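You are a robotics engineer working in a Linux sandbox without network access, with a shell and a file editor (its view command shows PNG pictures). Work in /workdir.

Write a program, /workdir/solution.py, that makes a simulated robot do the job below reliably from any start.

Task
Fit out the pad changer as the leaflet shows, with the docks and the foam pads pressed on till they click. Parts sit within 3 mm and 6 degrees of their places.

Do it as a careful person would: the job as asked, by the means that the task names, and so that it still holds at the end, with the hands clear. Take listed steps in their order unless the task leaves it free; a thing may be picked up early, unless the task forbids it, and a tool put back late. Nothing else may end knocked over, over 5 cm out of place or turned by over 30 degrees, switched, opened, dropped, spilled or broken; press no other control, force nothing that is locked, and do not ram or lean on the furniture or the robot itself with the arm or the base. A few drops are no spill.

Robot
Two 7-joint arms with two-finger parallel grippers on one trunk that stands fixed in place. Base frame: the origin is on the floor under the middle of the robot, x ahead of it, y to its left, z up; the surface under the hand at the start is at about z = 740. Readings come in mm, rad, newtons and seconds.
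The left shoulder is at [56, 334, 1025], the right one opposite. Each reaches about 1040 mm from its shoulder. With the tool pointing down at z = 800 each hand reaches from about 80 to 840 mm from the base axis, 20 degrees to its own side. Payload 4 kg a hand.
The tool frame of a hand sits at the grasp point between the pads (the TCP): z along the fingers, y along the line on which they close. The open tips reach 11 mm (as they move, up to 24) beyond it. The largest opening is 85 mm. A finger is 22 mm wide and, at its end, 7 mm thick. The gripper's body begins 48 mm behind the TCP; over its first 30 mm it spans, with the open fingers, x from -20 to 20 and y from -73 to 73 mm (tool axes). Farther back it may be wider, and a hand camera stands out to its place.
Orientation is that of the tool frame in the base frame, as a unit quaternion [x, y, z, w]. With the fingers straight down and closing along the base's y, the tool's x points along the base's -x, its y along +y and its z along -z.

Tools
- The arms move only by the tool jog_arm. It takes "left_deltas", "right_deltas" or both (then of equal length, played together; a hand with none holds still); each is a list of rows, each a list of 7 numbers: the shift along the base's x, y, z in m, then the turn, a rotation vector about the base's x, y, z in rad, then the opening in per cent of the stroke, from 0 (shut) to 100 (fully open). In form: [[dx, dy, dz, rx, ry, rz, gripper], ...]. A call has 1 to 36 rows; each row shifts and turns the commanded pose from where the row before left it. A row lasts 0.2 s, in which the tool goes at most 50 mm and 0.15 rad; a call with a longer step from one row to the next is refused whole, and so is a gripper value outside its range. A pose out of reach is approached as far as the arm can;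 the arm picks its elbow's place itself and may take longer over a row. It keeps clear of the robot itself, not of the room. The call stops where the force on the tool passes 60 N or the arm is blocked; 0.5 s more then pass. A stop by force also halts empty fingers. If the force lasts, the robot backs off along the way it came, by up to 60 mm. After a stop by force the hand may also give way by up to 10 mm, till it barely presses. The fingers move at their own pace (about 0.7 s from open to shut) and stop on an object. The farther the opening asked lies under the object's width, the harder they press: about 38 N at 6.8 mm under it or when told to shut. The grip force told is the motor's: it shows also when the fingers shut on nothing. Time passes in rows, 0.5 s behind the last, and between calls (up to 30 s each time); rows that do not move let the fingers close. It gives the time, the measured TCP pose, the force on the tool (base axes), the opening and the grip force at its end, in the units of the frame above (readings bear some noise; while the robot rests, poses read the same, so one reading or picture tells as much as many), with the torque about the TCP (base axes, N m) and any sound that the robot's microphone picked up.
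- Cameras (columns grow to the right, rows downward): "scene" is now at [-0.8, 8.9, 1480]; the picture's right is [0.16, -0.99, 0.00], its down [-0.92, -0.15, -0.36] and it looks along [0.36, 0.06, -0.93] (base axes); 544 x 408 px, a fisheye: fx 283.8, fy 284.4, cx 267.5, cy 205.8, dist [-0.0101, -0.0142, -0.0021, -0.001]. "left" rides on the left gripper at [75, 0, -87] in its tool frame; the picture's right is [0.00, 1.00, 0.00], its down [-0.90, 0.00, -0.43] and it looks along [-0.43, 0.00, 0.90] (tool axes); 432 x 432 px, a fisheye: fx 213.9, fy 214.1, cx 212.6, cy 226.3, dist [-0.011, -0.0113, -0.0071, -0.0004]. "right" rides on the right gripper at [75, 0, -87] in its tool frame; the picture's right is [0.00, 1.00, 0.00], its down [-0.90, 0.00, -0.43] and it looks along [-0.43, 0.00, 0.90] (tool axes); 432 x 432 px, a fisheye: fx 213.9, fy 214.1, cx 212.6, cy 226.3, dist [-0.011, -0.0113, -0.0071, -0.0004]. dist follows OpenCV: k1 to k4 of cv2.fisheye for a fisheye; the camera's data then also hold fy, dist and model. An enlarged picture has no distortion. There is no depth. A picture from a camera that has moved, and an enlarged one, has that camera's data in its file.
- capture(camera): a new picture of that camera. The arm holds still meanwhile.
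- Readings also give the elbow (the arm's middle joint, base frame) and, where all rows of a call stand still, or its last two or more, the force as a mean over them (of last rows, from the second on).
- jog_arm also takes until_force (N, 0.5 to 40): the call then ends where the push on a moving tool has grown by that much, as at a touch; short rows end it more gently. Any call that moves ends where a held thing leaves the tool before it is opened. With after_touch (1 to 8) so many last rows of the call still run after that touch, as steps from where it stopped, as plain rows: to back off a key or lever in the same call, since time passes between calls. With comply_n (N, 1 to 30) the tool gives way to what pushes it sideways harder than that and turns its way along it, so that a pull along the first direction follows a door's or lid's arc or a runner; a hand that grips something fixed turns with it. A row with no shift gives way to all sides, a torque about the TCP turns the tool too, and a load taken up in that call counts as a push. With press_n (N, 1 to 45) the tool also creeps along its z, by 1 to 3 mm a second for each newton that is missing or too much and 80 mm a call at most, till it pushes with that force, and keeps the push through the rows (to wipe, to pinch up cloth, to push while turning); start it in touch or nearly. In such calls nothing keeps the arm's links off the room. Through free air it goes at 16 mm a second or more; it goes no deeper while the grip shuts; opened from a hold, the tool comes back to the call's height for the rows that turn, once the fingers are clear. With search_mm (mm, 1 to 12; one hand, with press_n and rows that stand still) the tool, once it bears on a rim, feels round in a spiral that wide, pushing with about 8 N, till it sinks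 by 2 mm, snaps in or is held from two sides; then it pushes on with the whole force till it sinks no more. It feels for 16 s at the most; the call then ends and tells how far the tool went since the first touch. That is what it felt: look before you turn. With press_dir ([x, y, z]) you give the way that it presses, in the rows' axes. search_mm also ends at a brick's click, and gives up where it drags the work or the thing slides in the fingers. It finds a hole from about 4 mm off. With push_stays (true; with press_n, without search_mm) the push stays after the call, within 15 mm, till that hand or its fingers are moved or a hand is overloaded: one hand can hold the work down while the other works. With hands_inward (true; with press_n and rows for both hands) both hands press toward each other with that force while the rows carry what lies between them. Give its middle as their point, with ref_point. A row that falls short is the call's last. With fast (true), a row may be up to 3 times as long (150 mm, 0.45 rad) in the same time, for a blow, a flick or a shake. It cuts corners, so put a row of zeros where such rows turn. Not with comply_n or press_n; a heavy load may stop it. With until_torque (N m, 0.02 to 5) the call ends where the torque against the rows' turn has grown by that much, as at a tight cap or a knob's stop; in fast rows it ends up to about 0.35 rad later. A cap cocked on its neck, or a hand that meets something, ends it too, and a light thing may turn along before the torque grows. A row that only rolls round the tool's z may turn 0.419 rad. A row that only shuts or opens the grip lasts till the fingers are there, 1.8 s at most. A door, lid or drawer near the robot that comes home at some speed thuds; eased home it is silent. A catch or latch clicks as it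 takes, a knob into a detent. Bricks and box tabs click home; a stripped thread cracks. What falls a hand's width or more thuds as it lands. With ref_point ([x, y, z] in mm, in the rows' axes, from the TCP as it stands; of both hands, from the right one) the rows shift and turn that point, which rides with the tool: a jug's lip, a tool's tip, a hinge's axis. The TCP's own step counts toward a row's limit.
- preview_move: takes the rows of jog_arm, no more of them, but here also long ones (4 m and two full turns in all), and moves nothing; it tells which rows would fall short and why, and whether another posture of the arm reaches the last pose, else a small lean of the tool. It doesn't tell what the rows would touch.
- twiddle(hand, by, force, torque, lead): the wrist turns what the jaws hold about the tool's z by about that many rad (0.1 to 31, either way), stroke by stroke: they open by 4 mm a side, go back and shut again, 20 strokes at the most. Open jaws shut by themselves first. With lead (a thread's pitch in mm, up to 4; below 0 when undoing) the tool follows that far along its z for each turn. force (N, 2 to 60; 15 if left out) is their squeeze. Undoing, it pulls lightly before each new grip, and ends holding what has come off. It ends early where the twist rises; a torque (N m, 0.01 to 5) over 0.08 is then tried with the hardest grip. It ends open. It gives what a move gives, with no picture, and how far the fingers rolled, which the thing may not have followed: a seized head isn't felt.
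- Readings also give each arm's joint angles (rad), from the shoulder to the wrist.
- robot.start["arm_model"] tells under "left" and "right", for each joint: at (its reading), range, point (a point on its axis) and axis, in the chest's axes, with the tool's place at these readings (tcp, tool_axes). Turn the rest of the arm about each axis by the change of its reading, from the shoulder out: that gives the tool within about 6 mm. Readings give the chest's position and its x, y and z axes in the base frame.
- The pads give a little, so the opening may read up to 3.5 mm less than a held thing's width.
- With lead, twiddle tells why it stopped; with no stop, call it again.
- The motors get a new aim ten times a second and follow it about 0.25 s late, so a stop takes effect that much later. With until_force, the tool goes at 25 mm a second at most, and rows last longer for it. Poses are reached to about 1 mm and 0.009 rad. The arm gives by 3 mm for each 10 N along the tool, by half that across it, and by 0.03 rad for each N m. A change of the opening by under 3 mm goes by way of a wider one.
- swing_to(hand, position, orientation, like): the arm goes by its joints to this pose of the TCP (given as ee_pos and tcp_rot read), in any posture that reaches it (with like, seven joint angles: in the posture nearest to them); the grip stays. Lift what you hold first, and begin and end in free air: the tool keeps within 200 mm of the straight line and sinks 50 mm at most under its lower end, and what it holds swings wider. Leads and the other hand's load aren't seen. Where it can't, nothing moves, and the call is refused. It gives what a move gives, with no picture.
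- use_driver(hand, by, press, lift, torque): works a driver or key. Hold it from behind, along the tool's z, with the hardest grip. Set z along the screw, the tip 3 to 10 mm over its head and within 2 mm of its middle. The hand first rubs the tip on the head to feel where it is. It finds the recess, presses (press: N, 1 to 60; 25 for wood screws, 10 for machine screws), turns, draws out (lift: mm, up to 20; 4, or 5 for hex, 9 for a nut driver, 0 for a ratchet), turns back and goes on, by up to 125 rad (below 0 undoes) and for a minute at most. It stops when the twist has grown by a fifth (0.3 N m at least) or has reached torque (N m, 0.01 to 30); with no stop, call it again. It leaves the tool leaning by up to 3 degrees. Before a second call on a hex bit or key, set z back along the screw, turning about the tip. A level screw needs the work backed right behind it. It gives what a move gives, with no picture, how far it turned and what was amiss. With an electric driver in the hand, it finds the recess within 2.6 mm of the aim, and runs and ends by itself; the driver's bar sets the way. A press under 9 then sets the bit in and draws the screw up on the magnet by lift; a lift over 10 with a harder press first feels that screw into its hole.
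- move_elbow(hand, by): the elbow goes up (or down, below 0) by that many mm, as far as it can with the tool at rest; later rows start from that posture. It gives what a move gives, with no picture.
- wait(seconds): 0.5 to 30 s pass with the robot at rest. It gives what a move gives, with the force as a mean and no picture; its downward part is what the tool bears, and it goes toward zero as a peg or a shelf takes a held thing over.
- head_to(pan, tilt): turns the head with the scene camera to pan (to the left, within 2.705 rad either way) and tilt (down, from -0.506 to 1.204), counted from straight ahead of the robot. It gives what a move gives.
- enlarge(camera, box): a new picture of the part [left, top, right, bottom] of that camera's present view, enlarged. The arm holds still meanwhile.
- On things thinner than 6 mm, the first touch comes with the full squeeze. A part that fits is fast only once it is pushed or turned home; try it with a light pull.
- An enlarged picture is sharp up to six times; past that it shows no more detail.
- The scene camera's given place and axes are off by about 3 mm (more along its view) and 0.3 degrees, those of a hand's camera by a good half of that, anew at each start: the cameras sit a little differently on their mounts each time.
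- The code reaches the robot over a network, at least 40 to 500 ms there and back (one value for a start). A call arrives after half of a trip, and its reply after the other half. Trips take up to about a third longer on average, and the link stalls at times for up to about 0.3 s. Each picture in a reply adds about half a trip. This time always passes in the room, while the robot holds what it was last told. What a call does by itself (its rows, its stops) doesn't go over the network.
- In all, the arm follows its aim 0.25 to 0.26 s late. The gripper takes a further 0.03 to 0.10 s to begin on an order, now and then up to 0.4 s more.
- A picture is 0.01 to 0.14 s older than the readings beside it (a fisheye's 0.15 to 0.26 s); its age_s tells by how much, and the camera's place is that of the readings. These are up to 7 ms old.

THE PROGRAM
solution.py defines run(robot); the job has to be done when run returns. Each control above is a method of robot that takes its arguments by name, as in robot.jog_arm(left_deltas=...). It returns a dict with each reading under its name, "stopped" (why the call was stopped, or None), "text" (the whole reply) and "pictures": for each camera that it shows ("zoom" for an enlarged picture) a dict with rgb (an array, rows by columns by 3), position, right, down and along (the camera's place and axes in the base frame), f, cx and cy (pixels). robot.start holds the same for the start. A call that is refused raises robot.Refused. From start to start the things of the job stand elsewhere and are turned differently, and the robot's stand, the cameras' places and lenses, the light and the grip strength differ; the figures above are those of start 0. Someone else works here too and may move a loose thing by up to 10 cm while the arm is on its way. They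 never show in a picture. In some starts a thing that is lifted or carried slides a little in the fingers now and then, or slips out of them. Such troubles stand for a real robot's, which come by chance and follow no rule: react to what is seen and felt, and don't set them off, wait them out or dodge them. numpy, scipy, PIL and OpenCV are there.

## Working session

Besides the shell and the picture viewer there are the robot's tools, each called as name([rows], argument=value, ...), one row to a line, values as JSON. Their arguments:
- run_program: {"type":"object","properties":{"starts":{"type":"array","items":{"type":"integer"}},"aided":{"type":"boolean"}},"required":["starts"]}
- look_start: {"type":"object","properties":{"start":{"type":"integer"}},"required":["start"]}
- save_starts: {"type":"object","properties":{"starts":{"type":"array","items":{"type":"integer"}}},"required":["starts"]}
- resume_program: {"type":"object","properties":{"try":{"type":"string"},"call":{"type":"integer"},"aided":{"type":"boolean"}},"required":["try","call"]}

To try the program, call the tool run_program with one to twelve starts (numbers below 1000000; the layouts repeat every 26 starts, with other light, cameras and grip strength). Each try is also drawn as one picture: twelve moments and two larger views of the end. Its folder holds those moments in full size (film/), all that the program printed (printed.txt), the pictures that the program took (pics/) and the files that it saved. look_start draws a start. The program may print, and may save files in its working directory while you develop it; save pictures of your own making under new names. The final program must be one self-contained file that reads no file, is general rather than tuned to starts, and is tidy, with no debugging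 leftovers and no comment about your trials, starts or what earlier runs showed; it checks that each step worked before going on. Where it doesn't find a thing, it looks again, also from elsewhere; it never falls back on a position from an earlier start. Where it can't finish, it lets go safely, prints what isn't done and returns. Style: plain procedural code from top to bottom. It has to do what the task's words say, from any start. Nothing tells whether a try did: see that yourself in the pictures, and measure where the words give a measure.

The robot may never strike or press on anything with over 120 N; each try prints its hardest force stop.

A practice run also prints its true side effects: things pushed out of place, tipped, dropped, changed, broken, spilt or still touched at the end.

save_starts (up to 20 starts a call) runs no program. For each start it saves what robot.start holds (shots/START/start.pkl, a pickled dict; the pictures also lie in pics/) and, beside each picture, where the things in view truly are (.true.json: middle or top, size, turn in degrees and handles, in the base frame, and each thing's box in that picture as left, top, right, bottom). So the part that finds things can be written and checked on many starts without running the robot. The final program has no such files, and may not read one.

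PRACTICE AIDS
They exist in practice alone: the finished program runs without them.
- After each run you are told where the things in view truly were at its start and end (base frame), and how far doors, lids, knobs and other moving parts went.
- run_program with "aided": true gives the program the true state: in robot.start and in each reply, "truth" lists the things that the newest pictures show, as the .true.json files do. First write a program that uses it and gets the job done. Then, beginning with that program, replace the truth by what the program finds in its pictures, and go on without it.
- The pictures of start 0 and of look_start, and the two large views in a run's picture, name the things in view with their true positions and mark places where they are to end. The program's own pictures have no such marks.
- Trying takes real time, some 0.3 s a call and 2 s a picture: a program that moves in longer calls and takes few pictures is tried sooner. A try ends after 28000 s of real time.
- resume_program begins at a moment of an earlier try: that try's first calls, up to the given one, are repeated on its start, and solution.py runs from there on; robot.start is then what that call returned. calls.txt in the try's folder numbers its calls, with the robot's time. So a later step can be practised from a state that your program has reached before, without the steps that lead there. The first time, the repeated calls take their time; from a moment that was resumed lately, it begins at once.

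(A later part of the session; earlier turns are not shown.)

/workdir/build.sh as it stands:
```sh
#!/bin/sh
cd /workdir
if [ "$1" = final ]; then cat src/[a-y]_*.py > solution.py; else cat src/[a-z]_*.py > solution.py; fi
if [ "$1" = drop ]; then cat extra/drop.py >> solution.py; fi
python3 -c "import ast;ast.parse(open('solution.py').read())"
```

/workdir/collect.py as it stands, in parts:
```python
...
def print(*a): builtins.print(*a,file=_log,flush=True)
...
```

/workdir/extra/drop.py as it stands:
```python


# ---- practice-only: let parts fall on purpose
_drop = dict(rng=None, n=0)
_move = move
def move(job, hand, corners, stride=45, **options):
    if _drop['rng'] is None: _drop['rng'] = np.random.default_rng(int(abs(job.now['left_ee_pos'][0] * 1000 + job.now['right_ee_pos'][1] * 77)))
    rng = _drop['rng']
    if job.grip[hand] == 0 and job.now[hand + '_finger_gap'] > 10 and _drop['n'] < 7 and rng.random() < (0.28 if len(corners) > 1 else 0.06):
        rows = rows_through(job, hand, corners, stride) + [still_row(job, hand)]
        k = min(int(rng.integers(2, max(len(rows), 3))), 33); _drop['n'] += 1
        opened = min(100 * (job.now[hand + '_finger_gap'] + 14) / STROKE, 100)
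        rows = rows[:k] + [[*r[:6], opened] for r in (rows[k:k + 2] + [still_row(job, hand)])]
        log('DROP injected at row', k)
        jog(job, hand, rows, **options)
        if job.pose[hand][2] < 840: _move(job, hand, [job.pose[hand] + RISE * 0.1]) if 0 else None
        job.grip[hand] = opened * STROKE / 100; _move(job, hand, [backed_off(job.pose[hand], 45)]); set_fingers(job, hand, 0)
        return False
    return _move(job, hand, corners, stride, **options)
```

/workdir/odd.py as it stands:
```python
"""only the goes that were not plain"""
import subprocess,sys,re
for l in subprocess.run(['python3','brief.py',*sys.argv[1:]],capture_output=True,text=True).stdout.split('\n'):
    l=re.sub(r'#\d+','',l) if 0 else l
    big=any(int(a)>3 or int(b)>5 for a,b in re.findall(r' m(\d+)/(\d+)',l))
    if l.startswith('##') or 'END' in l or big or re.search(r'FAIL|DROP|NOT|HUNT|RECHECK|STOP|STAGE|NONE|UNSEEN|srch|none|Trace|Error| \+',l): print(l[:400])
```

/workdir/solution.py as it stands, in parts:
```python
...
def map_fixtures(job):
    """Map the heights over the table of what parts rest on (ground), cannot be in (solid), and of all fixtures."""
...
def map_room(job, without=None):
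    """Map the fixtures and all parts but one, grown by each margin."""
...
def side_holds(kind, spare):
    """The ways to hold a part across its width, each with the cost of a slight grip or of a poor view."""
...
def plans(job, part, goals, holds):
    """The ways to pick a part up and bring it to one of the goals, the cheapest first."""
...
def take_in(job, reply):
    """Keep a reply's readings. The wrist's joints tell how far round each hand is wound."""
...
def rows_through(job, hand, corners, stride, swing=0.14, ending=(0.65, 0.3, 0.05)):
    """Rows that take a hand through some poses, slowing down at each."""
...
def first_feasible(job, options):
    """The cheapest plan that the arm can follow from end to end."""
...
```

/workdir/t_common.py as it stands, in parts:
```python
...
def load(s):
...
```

```bash
cd /workdir; awk '$1>=398 && $1<=525' runs/016_start30/log.txt | grep -v "cannot" | cut -c1-200 | head -40; grep -n "^ *4[2-3][0-9] " runs/016_start30/calls.txt | cut -c1-200 | head -8; python3 odd.py 016_start29 016_start32 | sed 's/ err [^T]*T/ T/g; s/   */ /g' | cut -c1-300
```

```text
 398  841.1     jog r 1  [ 791.4  -253.2   777.5    -2.88    0.21    0.06] F [ 1.  1. -1.] gap 53.9 
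 398  841.1 grasp < (0.0s) True
 398  841.1 DROP injected at row 10
 399  844.5     jog r 13  [686.8  -39.3  877.7   -2.51   0.17   0.12] F [-1.  0. -0.] gap 67.8  heard: thud
 400  845.9     jog r 4  [689.9  -38.5  920.6   -2.51   0.16   0.12] F [ 0. -0. -0.] gap 67.8 
 401  847.3     jog r 1  [689.9  -38.6  920.3   -2.51   0.16   0.12] F [ 1. -0.  0.] gap 0.0 
 401  847.3 bring < (0.0s) False
 402  848.7     jog r 1  [689.9  -38.6  920.3   -2.51   0.16   0.12] F [-1. -0. -0.] gap 66.3 
 403  850.5     jog r 6  [689.   -39.3  996.3   -2.51   0.16   0.12] F [1. 0. 1.] gap 66.3 
 404  854.2     jog r 15  [ 270.3 -341.1 1152.1   -1.5   -0.    -0. ] F [ 1. -0. -1.] gap 66.3 
 412  854.2 pick_out < (0.0s) None 
 412  854.2 pick_out < (1.2s) None 
 412  854.2 survey < (4.6s) filled 8 loose 4
 412  854.2 work_on > ======== blue pad [671.6 -81.  784.9] t90 s0.37 err [-35.4  -2.   24.9] T0 -> hole 0 try 1.0
 415  854.2 choose < (10.4s) left c25.0 slant 96 pick [677.8  -78.31 799.55   2.94   0.04  -0.28] end [458.8  -18.57 782.15   2.36   0.07  -0.07] STAGE [455. -15. 767.] [ 0.71 -0.71  0.  ]
 416  875.5     jog l 21  [683.   -60.1  871.     2.95   0.04  -0.27] F [-1.  0. -1.] gap 66.3 
 417  875.5 pick_out < (1.6s) blue pad [707.1 -78.6 759.1] t0 s0.75 err [ 0.1  0.4 -0.9] T0 #45
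 417  875.5 look_closely < (1.6s) True
 422  875.5 choose < (0.9s) left c10.2 slant 12 pick [704.29 -78.67 778.13   3.14   0.23   0.01] end [646.11  56.22 829.02   2.36   0.15  -0.15] 
 423  880.7     jog l 7  [704.8  -78.   853.1    3.14   0.22  -0.  ] F [-1.  0.  1.] gap 66.3 
 424  880.7 pick_out < (1.4s) blue pad [707.1 -78.9 759. ] t0 s0.80 err [ 0.1  0.1 -1. ] T0 #46
 424  880.7 look_closely < (1.4s) True
 464  880.7 choose < (13.7s) NONE
 465  905.0     jog l 21  [ 268.6  341.5 1151.8    1.5    0.    -0. ] F [ 0. -0.  0.] gap 66.3 
 473  905.0 pick_out < (0.0s) None 
 473  905.0 pick_out < (1.1s) None 
 473  905.0 survey < (4.7s) filled 8 loose 4
 473  905.0 work_on > ======== blue pad [671.7 -81.  784.8] t90 s0.37 err [-35.3  -2.   24.8] T0 -> hole 0 try 1.5
 476  905.0 choose < (11.2s) left c25.2 slant 96 pick [677.99 -78.34 799.43   2.95   0.04  -0.28] end [458.8  -18.57 782.15   2.36   0.07  -0.07] STAGE [455. -15. 767.] [ 0.71 -0.71  0.  ]
 477  927.3     jog l 21  [683.2  -61.5  870.8    2.95   0.04  -0.27] F [0. 0. 0.] gap 66.3 
 478  927.3 pick_out < (2.6s) blue pad [707.3 -78.8 759.1] t0 s0.74 err [ 0.3  0.2 -0.9] T0 #47
 478  927.3 look_closely < (2.7s) True
 518  927.3 choose < (12.5s) NONE
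 519  951.7     jog l 21  [ 271.1  340.9 1149.5    1.5    0.    -0. ] F [ 1.  0. -1.] gap 66.3 
420:420 878.4 s preview_move
421:421 878.5 s preview_move
422:422 878.7 s preview_move
423:423 880.7 s jog_arm
424:424 880.8 s enlarge
425:425 883.4 s preview_move
426:426 883.5 s preview_move
427:427 883.6 s preview_move
## 016_start29
39 short dock t0 h0/0.0: L4.0/0 (t0 .80#1) L2.0/0 G (t1 .68#2) m2/1 srch Pc seat(t0 .82#3) OK |1+11
63 short dock t0 h2/0.0: L5.5/12 (t0 .78#4) L3.6/12 G DROP BRINGFAIL (t0 .69#5) (t0 .69#6) |1+11 +short dock [ 602.3 -128.5 766.6] t1 s0.73 err [ 4.3 -0.5 -5.
104 tall dock t88 h1/0.0: L16.3/108*STAGE (t91 .71#9) L15.0/108*STAGE G setdown (t94 .84#10) |2+10 +tall dock [407.9 -66. 752.7] t94 s0.84 T9
222 small plate t1 h1/0.0: R3.6/0 (t1 .89#23) R1.7/0 G DROP BRINGFAIL (none) (t39 .40#24) |6+6 +small plate [450.3 31.1 758.7] t151 s0.79 err [ 1.3 -0.9 -1.
243 small plate t151 h1/1.0: L19.0/119*STAGE (t154 .74#25) L20.9/132*STAGE (t153 .74#26) L17.6/119*STAGE G setdown (t63 .70#27) |6+6 +small plate [406.5 -8. 752.9] t63 s0.70 err [-0.5 -1. -1.1] 
267 small plate t63 h1/2.0: L7.4/36 (t61 .90#28) L4.9/36 G DROP BRINGFAIL (none) (t39 .41#29) (t63 .74#30) (none) (t62 .75#31) |6+6 +small plate [417.3 -1.6 753.2] t63 s0.75 err [ 0.3 0.4 -0.8]
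317 small plate t2 h3/0.0: R3.8/0 (t0 .91#35) R2.9/0 G DROP BRINGFAIL (none) (none) (t1 .85#36) (none) (t3 .51#37) (none) |7+5 +small plate [ 645.5 -192. 770. ] t1 s0.51 err [ 1.5 -0. -1. 
361 blue pad t13 h0/0.0: R5.6/-24 (t14 .79#41) R3.8/-24 G (t0 .67#42) m4/0 Pc seat(t2 .83#43) OK |9+3
387 green pad t11 h2/0.0: R5.3/-12 (t15 .80#44) R3.7/-12 G DROP BRINGFAIL (t1 .76#45) (t1 .76#46) |9+3 +green pad [ 599.6 -127.6 808.6] t1 s0.76 err [ 1.6 -0.6 -2.4
474 928.4 END cpu 390
## 016_start32
39 short dock t69 h0/0.0: R8.6/36 (t68 .69#1) R6.7/36 G DROP BRINGFAIL (none) (none) |0+12 +short dock [398.9 169.4 752.9] t88 s0.60 err [ 0.9 1.4 -1.1]
132 tall dock t0 h3/0.0: R2.4/0 (t0 .68#11) R0.5/0 G DROP BRINGFAIL RECHECK seat(t0 .83#12) OK (none) (none) |3+9 +tall dock [ 571.6 -135.7 793.2] t0 s0.77 err [ 0.6 0.3 -0.8]
155 tall dock t0 h3/1.0: R0.9/0 (t0 .63#13) R0.6/0 G DROP BRINGFAIL (t1 .67#14) (t2 .68#15) (t1 .67#16) (t2 .68#17) |3+9 +tall dock [ 602.6 -195.2 779. ] t2 s0.68 err [ 4.6 -1.2 -4. 
219 large plate t0 h2/0.0: L3.8/12 (none) NOTTHERE |5+7 +large plate [626.8 196.2 770.3] t179 s0.78 err [-0.2 0.2 -0.
233 large plate t179 h2/0.5: R24.9/132*STAGE (t179 .73#23) x x x x x x x x x x x x x x R19.2/-132*STAGE (t178 .90#24) x x x x R17.2/-132*STAGE G setdown DROP (none) NOTTHERE (none) |5+7 +large plate [372.3 133.2 759.6] t159 s0.77 err [-0.7 0.2 -1.
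278 large plate t159 h2/1.5: R19.1/-108*STAGE (t159 .80#25) R17.3/-108*STAGE G setdown DROP (none) NOTTHERE (none) (none) |5+7 +large plate [367. 57.1 759.5] t159 s0.76 err [ 1. 0.1 -1.5] 
302 large plate t159 h2/2.5: L16.9/119*STAGE (t160 .69#26) L15.7/119*STAGE G setdown DROP (none) NOTTHERE (none) (none) (none) |5+7 +large plate [356.9 75.9 756.7] t51 s0.69 err [-0.1 -0.1 -0.3
350 small plate t89 h1/0.0: R19.0/-72*STAGE (t92 .67#30) L19.1/108*STAGE (t90 .72#31) L16.0/108*STAGE G setdown DROP (none) NOTTHERE (none) |6+6 +small plate [425.3 -48.1 753.6] t62 s0.68 err [ 0.3 -0.1 -0.
475 purple pad t19 h1/0.0: R5.3/-24 (t20 .82#44) R4.5/-24 G (t1 .65#45) m4/1 Pc seat(t3 .84#46) OK |11+1
526 1221.4 END cpu 528
```

```bash
cd /workdir; ./build.sh final; cat >> solution.py <<'E'

def run(robot):
    import pickle,re
    np.set_printoptions(precision=2, suppress=True, linewidth=250)
    job = SimpleNamespace(**pickle.load(open('/workdir/runs/016_start30/job_0464.pkl','rb')))
    job.robot=robot;job.now={};job.clicked=False;map_fixtures(job)
    take_in(job, robot.wait(seconds=0.5))
    print(job.pose, job.now['left_joint angles'])
    seen=[0]
    def cf(job, hand, corners):
        rows = rows_through(job, hand, corners, stride=300, swing=0.6, ending=(1,))
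        t=job.robot.preview_move(**{hand + "_deltas": rows})["text"]
        seen[0]+=1
        if seen[0]<15: print(hand,len(rows),corners[3],corners[-1],t[:330] if seen[0]<5 else t[:110])
        return 'fall short' not in t
    globals()['can_follow']=cf
    part=[p for p in job.loose if p['kind']=='blue pad'][0];seat=[s for s in job.seats if s['kind']=='blue pad'][0]
    map_room(job, part)
    first_feasible(job, plans(job, part, [seat], side_holds('blue pad', 12)))
E
echo
```

```text
(no output)
```

resume_program(try="016_start30", call=424)

```text
start 30: the program ran to its end; ended at 885 s after 5 calls; force stops 0; side effects: none; picture: runs/017_start30/film.png
truly, at the start (base frame, mm): large backing plate middle [685.0, 216.0, 771.0], turned 123.0 degrees; small backing plate middle [562.0, -90.0, 771.0], turned -85.0 degrees; large backing plate middle [547.0, 48.0, 761.0], turned 147.0 degrees; small backing plate middle [562.0, -299.0, 771.0], turned 30.0 degrees; short dock middle [596.0, 269.0, 765.0], turned -179.0 degrees; blue spot pad middle [794.0, -252.0, 760.0], turned -16.0 degrees; tall dock middle [722.0, 343.0, 776.0], turned 75.0 degrees; purple spot pad middle [642.0, -432.0, 760.0], turned -119.0 degrees; short dock middle [776.0, 172.0, 765.0], turned -29.0 degrees; green spot pad middle [662.0, -300.0, 760.0], turned -124.0 degrees; tall dock middle [684.0, 146.0, 776.0], turned 86.0 degrees; red spot pad middle [789.0, -148.0, 760.0], turned 40.0 degrees; pad changer base middle [640.0, -45.0, 759.0], turned -90.0 degrees; pad changer kit board middle [685.0, -45.0, 756.0], turned -90.0 degrees
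truly, at the end (base frame, mm): large backing plate middle [683.0, 236.0, 767.0], turned 131.0 degrees; small backing plate middle [562.0, -90.0, 771.0], turned -85.0 degrees; large backing plate middle [519.0, 59.0, 757.0], turned -91.0 degrees; small backing plate middle [642.0, -148.0, 775.0], turned 33.0 degrees; short dock middle [648.0, 54.0, 771.0], turned -178.0 degrees; blue spot pad middle [715.0, -86.0, 760.0], turned 2.0 degrees; tall dock middle [676.0, 109.0, 771.0], turned -146.0 degrees; purple spot pad middle [642.0, -432.0, 760.0], turned -119.0 degrees; short dock middle [673.0, -64.0, 783.0], turned -42.0 degrees; green spot pad middle [662.0, -300.0, 760.0], turned -124.0 degrees; tall dock middle [750.0, 115.0, 764.0], turned -57.0 degrees; red spot pad middle [789.0, -148.0, 760.0], turned 40.0 degrees; pad changer kit board middle [685.0, -45.0, 756.0], turned -90.0 degrees; pad changer base middle [640.0, -45.0, 759.0], turned -90.0 degrees; pad changer leaflet middle [964.0, 11.0, 873.0], turned -90.0 degrees
{'left': array([704.1 , -77.8 , 853.9 ,   3.15,   0.22,  -0.  ]), 'right': array([ 270.2, -341.3, 1143.8,   -1.5,    0. ,   -0. ])} [0.63, 1.194, 0.075, 0.454, 0.059, 1.311, -0.623]
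right 10 [704.38 -79.09 777.98  -3.14   0.22   0.01] [646.11  52.6  829.02  -2.36   0.15   0.15] right hand would fall short: row 3, 4, 5, 6, 7, 8, 9, 10 (row 3: the arm would meet the other arm; short by 44.0 mm and 0.122 rad; no clear posture reaches the last pose from here; it does with the tool turned by [0.367, -0.367, 0.0] rad about the base axes)
right 11 [704.38 -79.09 777.98  -3.14   0.22   0.01] [647.26  51.94 829.02  -1.83   0.05   0.2 ] right hand would fall short: row 3, 4, 5, 6, 7, 8, 9, 10, 11 (row 3: the arm would meet the other arm; short by 44.0 mm and 0.122 rad; no clear posture reaches the last pose from here; it does with the tool turned by [0.262, -0.436, -0.07] rad about the base axes)
right 9 [704.38 -79.09 777.98   0.     0.22   0.01] [645.71  55.69 829.02  -0.52   0.18  -0.1 ] right hand would fall short: row 3, 4, 5, 6, 7, 8, 9 (row 3: the arm would meet the other arm; short by 136.0 mm and 0.349 rad; no clear posture reaches the last pose from here; it does with the tool turned by [0.436, -0.262, 0.105] rad about the base axes)
right 16 [704.38 -79.09 777.98   0.     0.22   0.01] [647.26  51.94 829.02  -4.97   0.05   0.2 ] right hand would fall short: row 3, 4, 5, 6, 7, 8, 9, 10, 11, 12, 13, 14, 15, 16 (row 3: the arm would meet the other arm; short by 136.0 mm and 0.349 rad; no clear posture reaches the last pose from here; it does with the tool turned by [-0.454, -0.262, -0.07] rad about the base axes)
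```

```bash
cd /workdir; ls; wc -l src/*.py; cat build.sh; cat extra/drop.py
```

```text
brief.py
build.sh
collect.py
data
dev.py
extra
lib0.py
lib1.py
lib2.py
mont.py
odd.py
pics
pics_of.py
runs
shots
show.py
solution.py
src
start0
t_arm.py
t_avg.py
t_cache.py
t_cal.py
t_col.py
t_common.py
t_dim.py
t_fitc.py
t_hand.py
t_head.py
t_head2.py
t_leaf.py
t_off.py
t_pad.py
t_pad2.py
t_plan.py
t_prof.py
t_replay.py
t_setup.py
t_synth.py
t_w2.py
t_white.py
t_x.py
truth.py
v
  205 src/a_model.py
  292 src/b_vision.py
  271 src/c_plan.py
  663 src/d_act.py
  120 src/z_dev.py
 1551 total
#!/bin/sh
cd /workdir
if [ "$1" = final ]; then cat src/[a-y]_*.py > solution.py; else cat src/[a-z]_*.py > solution.py; fi
if [ "$1" = drop ]; then cat extra/drop.py >> solution.py; fi
python3 -c "import ast;ast.parse(open('solution.py').read())"


# ---- practice-only: let parts fall on purpose
_drop = dict(rng=None, n=0)
_move = move
def move(job, hand, corners, stride=45, **options):
    if _drop['rng'] is None: _drop['rng'] = np.random.default_rng(int(abs(job.now['left_ee_pos'][0] * 1000 + job.now['right_ee_pos'][1] * 77)))
    rng = _drop['rng']
    if job.grip[hand] == 0 and job.now[hand + '_finger_gap'] > 10 and _drop['n'] < 7 and rng.random() < (0.28 if len(corners) > 1 else 0.06):
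        rows = rows_through(job, hand, corners, stride) + [still_row(job, hand)]
        k = min(int(rng.integers(2, max(len(rows), 3))), 33); _drop['n'] += 1
        opened = min(100 * (job.now[hand + '_finger_gap'] + 14) / STROKE, 100)
        rows = rows[:k] + [[*r[:6], opened] for r in (rows[k:k + 2] + [still_row(job, hand)])]
        log('DROP injected at row', k)
        jog(job, hand, rows, **options)
        if job.pose[hand][2] < 840: _move(job, hand, [job.pose[hand] + RISE * 0.1]) if 0 else None
        job.grip[hand] = opened * STROKE / 100; _move(job, hand, [backed_off(job.pose[hand], 45)]); set_fingers(job, hand, 0)
        return False
    return _move(job, hand, corners, stride, **options)
```

```bash
cd /workdir; cat src/d_act.py
```

```text
# ---------------------------------------------------------------- moving

PARKED = {hand: np.array([270, 340 * side, 1150, 1.5 * side, 0, 0]) for hand, side in SIDE.items()}
PARKED_JOINTS = np.array([-0.2, -0.25, -0.2, 1.75, -0.05, 1.65, 1.6])


def take_in(job, reply):
    """Keep a reply's readings. The wrist's joints tell how far round each hand is wound."""
    job.now.update(reply)
    job.clicked |= "heard: snap" in reply.get("text", "")
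    for hand, side in SIDE.items():
        tcp, joints = job.now[hand + "_ee_pos"], job.now[hand + "_joint angles"]
        x, y, _ = tcp - SHOULDER[hand]
        yaw = np.arctan2(y, x) + side * (np.pi - joints[6] - 0.8 * joints[4])
        job.pose[hand] = pose_of(tcp, Rotation.from_quat(job.now[hand + "_tcp_rot"]).as_matrix(), yaw)


def call(job, control, **arguments):
    reply = getattr(job.robot, control)(**arguments)
    take_in(job, reply)
    return reply


def jog(job, hand, rows, **options):
    return call(job, "jog_arm", **{hand + "_deltas": rows}, **options)


def still_row(job, hand):
    return [0] * 6 + [100 * job.grip[hand] / STROKE]


def rows_through(job, hand, corners, stride, swing=0.14, ending=(0.65, 0.3, 0.05)):
    """Rows that take a hand through some poses, slowing down at each."""
    rows, start = [], job.pose[hand]
    for goal in corners:
        span = goal - start
        count = max(np.linalg.norm(span[:3]) / stride, (abs(span[3]) + np.linalg.norm(span[4:])) / swing)
        if count > 1e-3:
            shares = np.cumsum([0] + [1] * int(count) + list(ending))
            poses = start + np.outer(shares / shares[-1], span)
            rows += [[*(b - a)[:3] / 1000, *Rotation.from_matrix(rotation_of(b) @ rotation_of(a).T).as_rotvec(),
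                      100 * job.grip[hand] / STROKE] for a, b in zip(poses, poses[1:])]
        start = goal
    return rows


def move(job, hand, corners, stride=45, **options):
    """Move through some poses; tells whether the hand got to the last one."""
    rows = rows_through(job, hand, corners, stride) + [still_row(job, hand)]
    for first in range(0, len(rows), 36):
        if jog(job, hand, rows[first:first + 36], **options)["stopped"]:
            break
    return is_near(job.pose[hand], corners[-1], 5, 0.06)


def creep(job, hand, goal, force):
    """Move slowly, stopping at a touch."""
    return move(job, hand, [goal], stride=5, until_force=force)


def travel(job, hand, goal, hold=None):
    """Go to a pose over all that is in the way, empty or with a part."""
    points = load_points(hold) if hold else hand_points(job.grip[hand])
    return move(job, hand, route(job, job.pose[hand], goal, points), stride=35 if hold else 45)


def can_follow(job, hand, corners):
    rows = rows_through(job, hand, corners, stride=300, swing=0.6, ending=(1,))
    try:
        return not rows or "fall short" not in job.robot.preview_move(**{hand + "_deltas": rows})["text"]
    except job.robot.Refused:
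        return False


def set_fingers(job, hand, gap):
    job.grip[hand] = gap
    jog(job, hand, [still_row(job, hand)])


def is_holding(job, hand, hold):
    return -4 < job.now[hand + "_finger_gap"] - hold.span < 2


def is_empty(job, hand):
    return job.grip[hand] > 0 or job.now[hand + "_finger_gap"] < 3


def backed_off(pose, distance):
    """A pose that far up from another, along a way on which open fingers pass a part."""
    across = rotation_of(pose)[:, 1]
    return pose + np.append(unit(UP - across[2] * across) * distance, np.zeros(3))


def swing_to_park(job, hand):
    move(job, hand, [job.pose[hand] + RISE * max(1120 - job.pose[hand][2], 0)])
    with suppress(job.robot.Refused):
        call(job, "swing_to", hand=hand, position=PARKED[hand][:3].tolist(), like=PARKED_JOINTS.tolist(),
             orientation=Rotation.from_matrix(rotation_of(PARKED[hand])).as_quat().tolist())


def park(job, hand):
    """Take a hand out of the head's view, with the arm in a posture that can go anywhere."""
    if not is_near(job.pose[hand], PARKED[hand], 30, 0.2):
        map_room(job)
        travel(job, hand, PARKED[hand])
        if abs(job.now[hand + "_joint angles"] - PARKED_JOINTS).max() > 0.9:
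            swing_to_park(job, hand)


def make_way(job, hand):
    """Park the other hand and bring the map up to date."""
    park(job, "left" if hand == "right" else "right")
    map_room(job)


# ---------------------------------------------------------------- looking

AXES, FEW_AXES = sphere(70, 25), sphere(20, 21)
TILES = [(x, y) for x in (-100, 140) for y in (-375, -125, 125, 375)]
OUTER_TILES = ([(x, y) for x in (-320, 360) for y in range(-500, 501, 250)]
               + [(x, y) for x in (-100, 140) for y in (-600, 600)])
# The scores that make a part worth a closer look, that confirm it there, and that leave no doubt.
LIKELY, SURE, CLEAR = 0.3, 0.45, 0.55


def camera_pose(picture):
    return np.array(picture["position"]), np.stack([picture[k] for k in ("right", "down", "along")], 1)


def snap(job, camera, place, size):
    """An enlarged picture of a patch about `size` wide round a place."""
    lens = job.lens[camera]
    eye, axes = camera_pose(lens)
    if camera in SIDE:
        tcp, rotation = job.pose[camera][:3], rotation_of(job.pose[camera])
        eye, axes = tcp + rotation @ job.mount[camera][0], rotation @ job.mount[camera][1]
    ray = (place - eye) @ axes
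    off = np.arctan2(np.hypot(ray[0], ray[1]), ray[2])
    off *= 1 + lens["dist"] @ off ** np.array([2, 4, 6, 8])
    spot = [lens["cx"], lens["cy"]] + unit(ray[:2]) * lens["f"] * off
    limits = np.array(lens["rgb"].shape[1::-1])
    half = np.clip(lens["f"] * size / 2 / np.linalg.norm(ray), 36, limits.min() / 2)
    spot = np.clip(spot, half, limits - half)
    reply = call(job, "enlarge", camera=camera, box=[int(edge) for edge in (*spot - half, *spot + half)])
    view = make_view(reply["pictures"]["zoom"], job.fix[camera], job.gain[camera])
    if camera in SIDE:
        view["fingers"] = tcp, rotation, hand_boxes(job.now[camera + "_finger_gap"])[:7]
    return view


def hover(job, hand, place, roll, lean=0.0, sway=0.0):
    """Bring a hand's camera over a place, leaning outward no less than asked and as far as the reach needs."""
    outward = unit((place - SHOULDER[hand])[:2])
    yaw = np.arctan2(outward[1], outward[0]) + SIDE[hand] * roll
    sideways = outward[::-1] * [-sway, sway]
    poses = np.array([[0, 0, 0, yaw, *(outward * more + sideways)] for more in np.arange(lean, 0.9, 0.05)])
    rotations = np.array([rotation_of(pose) for pose in poses])
    poses[:, :3] = place - 150 * rotations[:, :, 2]
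    cost = strain(hand, poses[:, :3], rotations)[0]
    cost += crowding(job, poses[:, None, :3] + hand_points(STROKE) @ rotations.transpose(0, 2, 1))
    job.grip[hand] = STROKE
    return cost.min() < np.inf and travel(job, hand, poses[cost.argmin()])


def find_board(job):
    """Find the board roughly with the head, turning it about if need be."""
    for pan, tilt in ((0, 0.85), (0.35, 0.85), (-0.35, 0.85), (0, 1.1), (0, 0.65)):
        call(job, "head_to", pan=pan, tilt=tilt)
        job.lens["scene"] = call(job, "capture", camera="scene")["pictures"]["scene"]
        place = np.array([600 * np.cos(pan), 600 * np.sin(pan), 740 - TABLE_Z])
        view = snap(job, "scene", place, 1200)
        stand = spot_fixture(board_outline(), view, place, np.array([200, 250]))
        job.board, _, share = fit_fixture(board_outline(), stand, [20, 20, 0.5, 0.1], [view], sigmas=(9, 7, 5, 4, 3, 2))
        if share > 0.5:
            return True
    return False


def find_leaflet(job):
    place = on_board(job, [BOARD_X[1] + 60, 0, TABLE_Z])
    view = snap(job, "scene", place + [60, 0, 110], 600)
    stand = spot_fixture(leaflet_outline(), view, place, np.array([120, 150]))
    stand, _, share = fit_fixture(leaflet_outline(), stand, [20, 20, 0.1, 0.1], [view], sigmas=(6, 4, 3, 2, 1.5))
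    job.leaflet = stand if share > 0.45 else None


def head_tiles(job):
    return [snap(job, "scene", on_board(job, [x, y, BOARD_Z]), 360) for x, y in TILES]


def set_up(job):
    """Measure the board's place and, on the board, each camera's error. Tells whether that worked."""
    job.fix = {camera: np.zeros(6) for camera in job.lens}
    if not find_board(job):
        return False
    find_leaflet(job)
    map_fixtures(job)
    map_room(job)
    rough, slack = job.board[:3], None
    for hand, side in SIDE.items():
        views = []
        for roll, lean, sway in ((0.6, 0, 0.3), (2.0, 0, -0.3), (3.5, 0.5, 0), (1.3, 0, 0), (2.7, 0.2, 0)):
            if len(views) < 3 and hover(job, hand, job.board[:3], roll, lean, sway * side):
                views.append(snap(job, hand, job.board[:3], 290))
        park(job, hand)
        if not views:
            return False
        if slack is None:
            job.board = spot_fixture(board_outline(), views[-1], job.board[:3], np.array([40, 40]))
            slack = [10, 10, 5, 0.05]
        job.board, job.fix[hand], share = fit_fixture(board_outline(), job.board, slack, views, (2, 0.004))
        if share < 0.45:
            return False
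        job.gain[hand] = job.gain[hand] * colour_gain(views, job.board)
        slack = [0.15, 0.15, 0.3, 0.001]
    job.fix["scene"][:3] = (job.board[:3] - rough) @ camera_pose(job.lens["scene"])[1]
    views = head_tiles(job)
    _, job.fix["scene"], share = fit_fixture(board_outline(), job.board, [1e-3, 1e-3, 1e-3, 1e-6], views, (4, 0.006))
    job.gain["scene"] = job.gain["scene"] * colour_gain(views, job.board)
    find_leaflet(job)
    map_fixtures(job)
    for seat in job.seats:
        seat["middle"] = on_board(job, [*HOLES[seat["hole"]], seat["height"]])
    return share > 0.45


def pick_out(kind, view, place, half, axes=AXES, expected=(), prior=None):
    """The best pose of a part within `half` of a place, or None."""
    poses = sum(guesses(kind, view, place, (half, half), axes), list(expected))
    part = polish(best_fit(kind, poses, view, prior)) if poses else None
    return part if part and part["score"] > LIKELY else None


def search_ground(job, kind, view, place, half):
    """All that might be such a part, lying within `half` of a place."""
    place, found = np.append(place[:2], job.board[2] + BOARD_Z + 10), []
    for (middle, axis), *_ in guesses(kind, view, place, half, FEW_AXES, UP, spots=6, step=1.8):
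        if buried(job, kind, middle, axis) < 0.6:
            found += [best_fit(kind, poses, view, resting(job, kind, 1.5))
                      for poses in guesses(kind, view, middle, (16, 16), AXES)]
    return [part for part in found if part["score"] > 0.7 * LIKELY]


def missing(job, kind):
    needed = sum(not seat["filled"] for seat in job.seats if seat["kind"] == kind)
    return needed - sum(part["kind"] == kind for part in job.loose)


def is_new(job, part):
    """Tells that a sighting is neither in the place of a known part nor in line with one of its make."""
    family = "plate" if "plate" in part["kind"] else part["kind"]
    return (all(np.linalg.norm(part["middle"] - other["middle"]) > 22 for other in job.loose)
            and all(np.linalg.norm(np.cross(part["middle"] - other["middle"], part["ray"])) > 20
                    for other in job.loose + [seat for seat in job.seats if seat["filled"]] if family in other["kind"]))


def adopt(job, candidates, least=LIKELY):
    """Take the likeliest candidates for the parts that are missing: the clear ones first, then the best of the rest."""
    def merit(part):
        doubt = sum(weight for kind, spot, weight in job.doubts
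                    if kind == part["kind"] and np.linalg.norm(part["middle"] - spot) < 25)
        return part["score"] - doubt - 2 * buried(job, part["kind"], part["middle"], part["axis"])

    def wanted(part, bar):
        return missing(job, part["kind"]) > 0 and merit(part) > bar and is_new(job, part)

    polished = []
    for part in sorted(filter(None, candidates), key=merit, reverse=True):
        if wanted(part, least - 0.15):
            polished.append(polish(part))
            if wanted(polished[-1], CLEAR):
                job.loose.append(polished.pop())
    for part in sorted(polished, key=merit, reverse=True):
        if wanted(part, least):
            job.loose.append(part)


def forget(job, part, doubt=0.0):
    """Drop a part from those that lie about, and doubt the next sighting of it in that spot by so much."""
    job.loose = [other for other in job.loose if other is not part]
    if doubt:
        job.doubts.append((part["kind"], part["middle"], doubt))


def facing(views, place):
    """The view that has a place nearest to its middle."""
    return min(views, key=lambda view: np.linalg.norm(project(view, place) / view["rgb"].shape[1::-1] - 0.5))


def is_still_there(part, view):
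    found = fit_part(part["kind"], part["middle"], part["axis"], view, sigmas=(1.5, 1, 0.7))
    shift = np.cross(found["middle"] - part["middle"], found["ray"])
    return found["score"] > LIKELY and np.linalg.norm(shift) < 4 and angle(found["axis"], part["axis"]) < 20


def nearer_hand(place):
    return "left" if place[1] > 0 else "right"


def is_seated(job, hand, seat):
    """Look whether a part sits in its place."""
    def on_axis(middle, _):
        return [(row, row[:3] @ (seat["middle"] - middle)) for row in np.eye(6)[:2]]

    part = fit_part(seat["kind"], seat["middle"], UP, snap(job, hand, seat["middle"], 110), on_axis, (1.5, 1, 0.7, 0.5))
    offset = part["middle"] - seat["middle"]
    return part["score"] > CLEAR and np.linalg.norm(offset[:2]) < 2.5 and offset[2] < 3 and angle(part["axis"], UP) < 6


def recheck(job, seat):
    """Look at a doubtful seat from close by. Tells whether its part is there, in place or not."""
    hand, kind = nearer_hand(seat["middle"]), seat["kind"]
    make_way(job, hand)
    for roll in (1.3, 2.4):
        seat["filled"] = hover(job, hand, seat["middle"], roll) and is_seated(job, hand, seat)
        if seat["filled"]:
            return True
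    job.leads.append((kind, seat["middle"]))
    before, view = len(job.loose), snap(job, hand, seat["middle"], 140)
    adopt(job, [pick_out(kind, view, seat["middle"], 25, prior=resting(job, kind, 3))], SURE)
    return len(job.loose) > before


def survey(job):
    """Check with the head that all is where it was, and seek what is not."""
    for hand in SIDE:
        park(job, hand)
    views, candidates = head_tiles(job), []
    for part in job.loose:
        if not is_still_there(part, facing(views, part["middle"])):
            forget(job, part)
            if part["score"] > SURE:
                job.leads.append((part["kind"], part["middle"]))
            if part["view"]["fingers"]:  # What a hand saw from close by counts more than a faint sighting.
                candidates.append(dict(part, score=SURE + 0.05))
    for hole in range(len(HOLES)):
        if not any(over_hole(job, part["middle"], [HOLES[hole]]) for part in job.loose):
            for seat in reversed(job.seats):
                if seat["hole"] == hole and seat["filled"]:
                    if is_still_there(seat, facing(views, seat["middle"])) or recheck(job, seat):
                        break
    candidates += [pick_out(kind, facing(views, place), place, 25, prior=resting(job, kind, 1.5))
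                   for kind, place in job.leads[-6:] if missing(job, kind) > 0]
    for kind in SHAPES:
        for view, (x, y) in zip(views, TILES) if missing(job, kind) > 0 else []:
            candidates += search_ground(job, kind, view, on_board(job, [x, y, 0]), (130, 135))
    adopt(job, candidates)


def stack_tops(job):
    """The places where a part would lie on top of what is fitted at each hole."""
    fitted = [seat for seat in job.seats if seat["filled"]]
    return [on_board(job, [*HOLES[hole], 22 + max([seat["height"] for seat in fitted if seat["hole"] == hole] + [-10])])
            for hole in range(len(HOLES))]


def hunt(job, kind):
    """Seek a part that the survey missed: farther out with the head, then from close by with the hands."""
    wanted, candidates = missing(job, kind), []
    for hand in SIDE:
        park(job, hand)
    for x, y in OUTER_TILES:
        place = on_board(job, [x, y, TABLE_Z])
        candidates += search_ground(job, kind, snap(job, "scene", place, 360), place, (130, 135))
    adopt(job, candidates, CLEAR)
    leads = [place for other, place in reversed(job.leads) if other == kind][:2] or [job.board[:3]]
    others = [on_board(job, [x, y, TABLE_Z + 20]) for x in (-150, 0, 150) for y in range(-400, 401, 160)]
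    for place in leads + sorted(stack_tops(job) + others, key=lambda place: np.linalg.norm(place - leads[0])):
        if missing(job, kind) < wanted:
            return
        hand = nearer_hand(place)
        make_way(job, hand)
        if hover(job, hand, place + UP * 15, 1.6):
            view = snap(job, hand, place, 260)
            adopt(job, [pick_out(kind, view, place, 40, prior=resting(job, kind, 3)),
                        *search_ground(job, kind, view, place, (100, 100))], CLEAR)


def look_closely(job, hand, part):
    """Measure a part's pose with a hand's camera; forget the part if it is not there."""
    kind, middle = part["kind"], part["middle"]
    view = snap(job, hand, middle, 140)
    found = pick_out(kind, view, middle, 30, AXES, [(middle, part["axis"])], resting(job, kind, 3))
    forget(job, part)
    if found and found["score"] - 2 * buried(job, kind, found["middle"], found["axis"]) > SURE and is_new(job, found):
        part.update(found)
        job.loose.append(part)
        return True
    forget(job, part, 0.25)
    return False


def held_pose(job, hand, hold):
    """The middle and the axis of a held part in the base frame."""
    rotation = rotation_of(job.pose[hand])
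    return job.pose[hand][:3] + rotation @ hold.middle, rotation @ hold.axis


def measure_hold(job, hand, hold):
    """See how a part now sits in the fingers. It takes clear evidence to believe in a big change."""
    kind, (middle, axis) = hold.kind, held_pose(job, hand, hold)
    view = snap(job, hand, middle, 110)
    tcp, rotation = job.pose[hand][:3], rotation_of(job.pose[hand])
    axes, prior = turned(np.outer(np.radians(np.arange(-90, 91, 10)), rotation[:, 1])) @ axis, pinched(tcp, rotation)
    fits = [fit_part(kind, middle - UP * slip, axis, view, prior, (1.4, 1, 0.7, 0.5, 0.5)) for slip in (0, 2, 4, 6)]
    fits += filter(None, [pick_out(kind, view, middle, 15, axes, [(middle, axis)], prior)])
    changes = [np.linalg.norm(fit["middle"] - middle) / 100 + angle(fit["axis"], axis) / 200 for fit in fits]
    part = fits[np.argmax([fit["score"] - min(change, 0.2) for fit, change in zip(fits, changes)])]
    if part["score"] > LIKELY:
        hold.middle, hold.axis = (part["middle"] - tcp) @ rotation, part["axis"] @ rotation


# ---------------------------------------------------------------- handling one part

def first_feasible(job, options):
    """The cheapest plan that the arm can follow from end to end."""
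    refused = []
    for plan in options:
        hand, above = plan["hand"], backed_off(plan["pick"], LOOK_HEIGHT)
        if any(hand == other["hand"] and is_near(plan["pick"], other["pick"], 99, 0.3)
               and is_near(plan["end"], other["end"], 99, 0.3) for other in refused):
            continue
        way = route(job, job.pose[hand], above, hand_points(plan["hold"].gap)) + [plan["pick"]]
        if can_follow(job, hand, way + route(job, plan["pick"], plan["end"], load_points(plan["hold"]))):
            return plan
        refused.append(plan)
        if len(refused) == 12:
            break
    return None


def choose(job, part, seat):
    """Plan to take a part straight to its seat or, where that is awkward, to set it down for a better grip."""
    kind, goals, options = part["kind"], None, []
    map_room(job, part)
    for spare in (12, 7):
        options = sorted(options + plans(job, part, [seat], side_holds(kind, spare)), key=lambda plan: plan["cost"])
        best = first_feasible(job, options)
        if best and best["cost"] < 16:
            break
        goals = goals or priced(job, set_downs(job, kind), seat)
        options += (plans(job, part, goals[:6], side_holds(kind, spare)) if spare == 12
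                    else plans(job, part, goals, side_holds(kind, spare) + end_holds(kind)))
        best = first_feasible(job, sorted(options, key=lambda plan: plan["cost"]))
        if best and best["cost"] < 25:
            break
    return best


def approach(job, part, seat):
    """Bring a hand over a part and look at it closely, till the plan fits what is seen. Gives the plan."""
    for looks in range(5):
        plan = choose(job, part, seat)
        if looks and plan is None:
            break
        hand = plan["hand"] if plan else nearer_hand(part["middle"])
        if looks and is_near(job.pose[hand], backed_off(plan["pick"], LOOK_HEIGHT), 20, 0.3):
            return plan
        make_way(job, hand)
        if plan:
            job.grip[hand] = plan["hold"].gap
            arrived = travel(job, hand, backed_off(plan["pick"], LOOK_HEIGHT))
        else:
            arrived = hover(job, hand, part["middle"], 1.6)
        if not arrived:
            break
        if not look_closely(job, hand, part):
            return None
    job.failed += [plan["pick"]] if plan else []
    forget(job, part, 0.12)
    return None


def let_go(job, hand, hold):
    set_fingers(job, hand, max(hold.gap, min(job.now[hand + "_finger_gap"] + 6, STROKE)))
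    move(job, hand, [backed_off(job.pose[hand], LOOK_HEIGHT)], stride=25)


def grasp(job, part, plan):
    """Lower the open fingers round a part and shut them; tells whether they have it."""
    hand, hold = plan["hand"], plan["hold"]
    job.grip[hand] = hold.gap
    move(job, hand, [backed_off(plan["pick"], LOOK_HEIGHT)])
    if creep(job, hand, plan["pick"], 4):
        set_fingers(job, hand, 0)
        if is_holding(job, hand, hold):
            forget(job, part)
            return True
    job.failed.append(plan["pick"])
    forget(job, part, 0.08)
    let_go(job, hand, hold)
    return False


def bring(job, hand, hold, seat, end):
    """Carry a part to just over its seat, allowing for how it really sits in the fingers."""
    for measured in range(4):
        options = stances(job, hand, hold, seat)
        if not options:
            return False
        end = min(options, key=lambda option: option[0] + 6 * abs(option[1] - end)[3:].sum())[1]
        if measured and is_near(job.pose[hand], end + RISE * (seat["depth"] + 14), 5, 0.1):
            break
        if not (travel(job, hand, end + RISE * (seat["depth"] + 14), hold) and is_holding(job, hand, hold)):
            return False
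        measure_hold(job, hand, hold)
    else:
        return False
    move(job, hand, [end + RISE * (seat["depth"] + 5)])
    for _ in range(2):
        middle, axis = held_pose(job, hand, hold)
        miss = (seat["middle"] - middle - (UP - axis) * SHAPES[hold.kind]["height"] / 2) * [1, 1, 0]
        if np.linalg.norm(miss) > 0.7:
            move(job, hand, [job.pose[hand] + np.append(miss, np.zeros(3))])
    return is_holding(job, hand, hold)


def push_home(job, hand, hold, seat, reach):
    """Lower a part into its seat, feel for the opening if it catches, and press. Tells whether it is down."""
    def proud():
        return held_pose(job, hand, hold)[0][2] - seat["middle"][2]

    job.clicked = False
    creep(job, hand, job.pose[hand] - RISE * (proud() + 6), 6)
    if is_holding(job, hand, hold) and proud() > seat["depth"] - 4:
        jog(job, hand, [still_row(job, hand)] * 5, press_n=12, search_mm=reach, press_dir=[0, 0, -1])
    for force in (15, 30) if seat["clicks"] else (12,):
        if is_holding(job, hand, hold) and (not job.clicked if seat["clicks"] else proud() > 1.5):
            creep(job, hand, job.pose[hand] - RISE * (proud() + 15), force)
    return job.clicked or is_holding(job, hand, hold) and proud() < 3


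def lower(job, hand):
    """Go straight down till the hand or its load touches something."""
    creep(job, hand, job.pose[hand] - RISE * (job.pose[hand][2] - job.board[2] - TABLE_Z), 3)


def set_down(job, hand, hold, plan=None):
    """Leave a held part on the table: as planned, or else as the hand best can."""
    if plan is None:
        options = [dict(cost=cost + 3 * abs(end - job.pose[hand])[3:].sum(), end=end, goal=goal)
                   for goal in set_downs(job, hold.kind) for cost, end in stances(job, hand, hold, goal)]
        patch = set_downs(job, hold.kind)[0]
        as_it_is = dict(end=np.append(patch["middle"] + UP * 60, job.pose[hand][3:]), goal=patch)
        plan = min(options, key=lambda option: option["cost"], default=as_it_is)
    if not travel(job, hand, plan["end"] + RISE * 20, hold) and not is_empty(job, hand):
        travel(job, hand, np.append(plan["end"][:3] + UP * 50, job.pose[hand][3:]), hold)
    if not is_empty(job, hand):
        lower(job, hand)
    middle, axis = held_pose(job, hand, hold)
    job.leads.append((hold.kind, middle))
    let_go(job, hand, hold)
    look_closely(job, hand, dict(kind=hold.kind, middle=middle, axis=axis))


def work_on(job, part, seat):
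    """One go at a seat. Whatever comes of it, the hand ends empty."""
    plan = approach(job, part, seat)
    seat["tries"] += 1 if plan else 0.5
    if plan is None or not grasp(job, part, plan):
        return
    hand, hold, end = plan["hand"], plan["hold"], plan["end"]
    if plan["goal"] is not seat:
        set_down(job, hand, hold, plan)
        return
    offset = part["middle"] - seat["middle"]
    started = np.linalg.norm(offset[:2]) < 4 and offset[2] < seat["depth"] - 3 and angle(part["axis"], UP) < 8
    for attempt in range(3):
        if not (started and attempt == 0 or bring(job, hand, hold, seat, end)):
            break
        if push_home(job, hand, hold, seat, 4 + 2 * attempt):
            let_go(job, hand, hold)
            seat["filled"] = is_seated(job, hand, seat)
            if not seat["filled"]:
                recheck(job, seat)
            return
        if not is_holding(job, hand, hold):
            break
    if is_empty(job, hand):
        job.leads += [(hold.kind, seat["middle"]), (hold.kind, np.append(job.pose[hand][:2], job.board[2]))]
        let_go(job, hand, hold)
    else:
        set_down(job, hand, hold)


# ---------------------------------------------------------------- the job

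def new_job(robot):
    seats = [dict(kind=kind, hole=hole, height=height, depth=depth, clicks=clicks, axis=UP, step=step,
                  filled=False, tries=0)
             for step, row in enumerate(STEPS) for kind, hole, height, depth, clicks in row]
    lens = dict(robot.start["pictures"])
    job = SimpleNamespace(robot=robot, now={}, pose={}, grip=dict(left=STROKE, right=STROKE), clicked=False,
                          lens=lens, mount={}, fix={}, gain={camera: 1 for camera in lens},
                          board=None, leaflet=None, seats=seats, loose=[], leads=[], doubts=[], failed=[])
    take_in(job, robot.start)
    for hand in SIDE:
        (eye, axes), rotation = camera_pose(lens[hand]), rotation_of(job.pose[hand])
        job.mount[hand] = (eye - job.pose[hand][:3]) @ rotation, rotation.T @ axes
    return job


def next_task(job):
    """The next seat of the earliest unfinished step, and the part for it (None if none is known)."""
    todo = [seat for seat in job.seats if not seat["filled"]]
    seat = min(todo, key=lambda seat: (seat["step"], seat["tries"] // 4))
    twins = [other for other in todo if other["kind"] == seat["kind"] and other is not seat]

    def way(part):
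        distance = np.linalg.norm(part["middle"] - seat["middle"])
        otherwise = sum(np.linalg.norm(part["middle"] - twin["middle"]) for twin in twins)
        return distance > 25, distance ** 2 - otherwise ** 2

    return seat, min((part for part in job.loose if part["kind"] == seat["kind"]), key=way, default=None)


def fit_out(job):
    for hand in SIDE:
        swing_to_park(job, hand)
    if not (set_up(job) or set_up(job)):
        print("The pad changer was not found.")
        return
    while True:
        survey(job)
        if all(seat["filled"] for seat in job.seats):
            break
        seat, part = next_task(job)
        if part is None:
            hunt(job, seat["kind"])
            seat, part = next_task(job)
        if part:
            work_on(job, part, seat)
        else:
            seat["tries"] += 4
            job.doubts = []
        if seat["tries"] > 14:
            break
    for hand in SIDE:
        park(job, hand)


def make_safe(job):
    """Lower whatever a hand still holds till it rests, and let go of it."""
    for hand in SIDE:
        if job.grip[hand] == 0:
            with suppress(job.robot.Refused):
                lower(job, hand)
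                set_fingers(job, hand, STROKE)
                move(job, hand, [backed_off(job.pose[hand], LOOK_HEIGHT)], stride=25)


def run(robot):
    job = new_job(robot)
    try:
        fit_out(job)
    except robot.Refused as refusal:
        print("The robot refused a call:", refusal)
    finally:
        make_safe(job)
    undone = [f"{seat['kind']} at hole {seat['hole'] + 1}" for seat in job.seats if not seat["filled"]]
    print("Not done: " + ", ".join(undone) if undone else "The pad changer is fitted out.")
```

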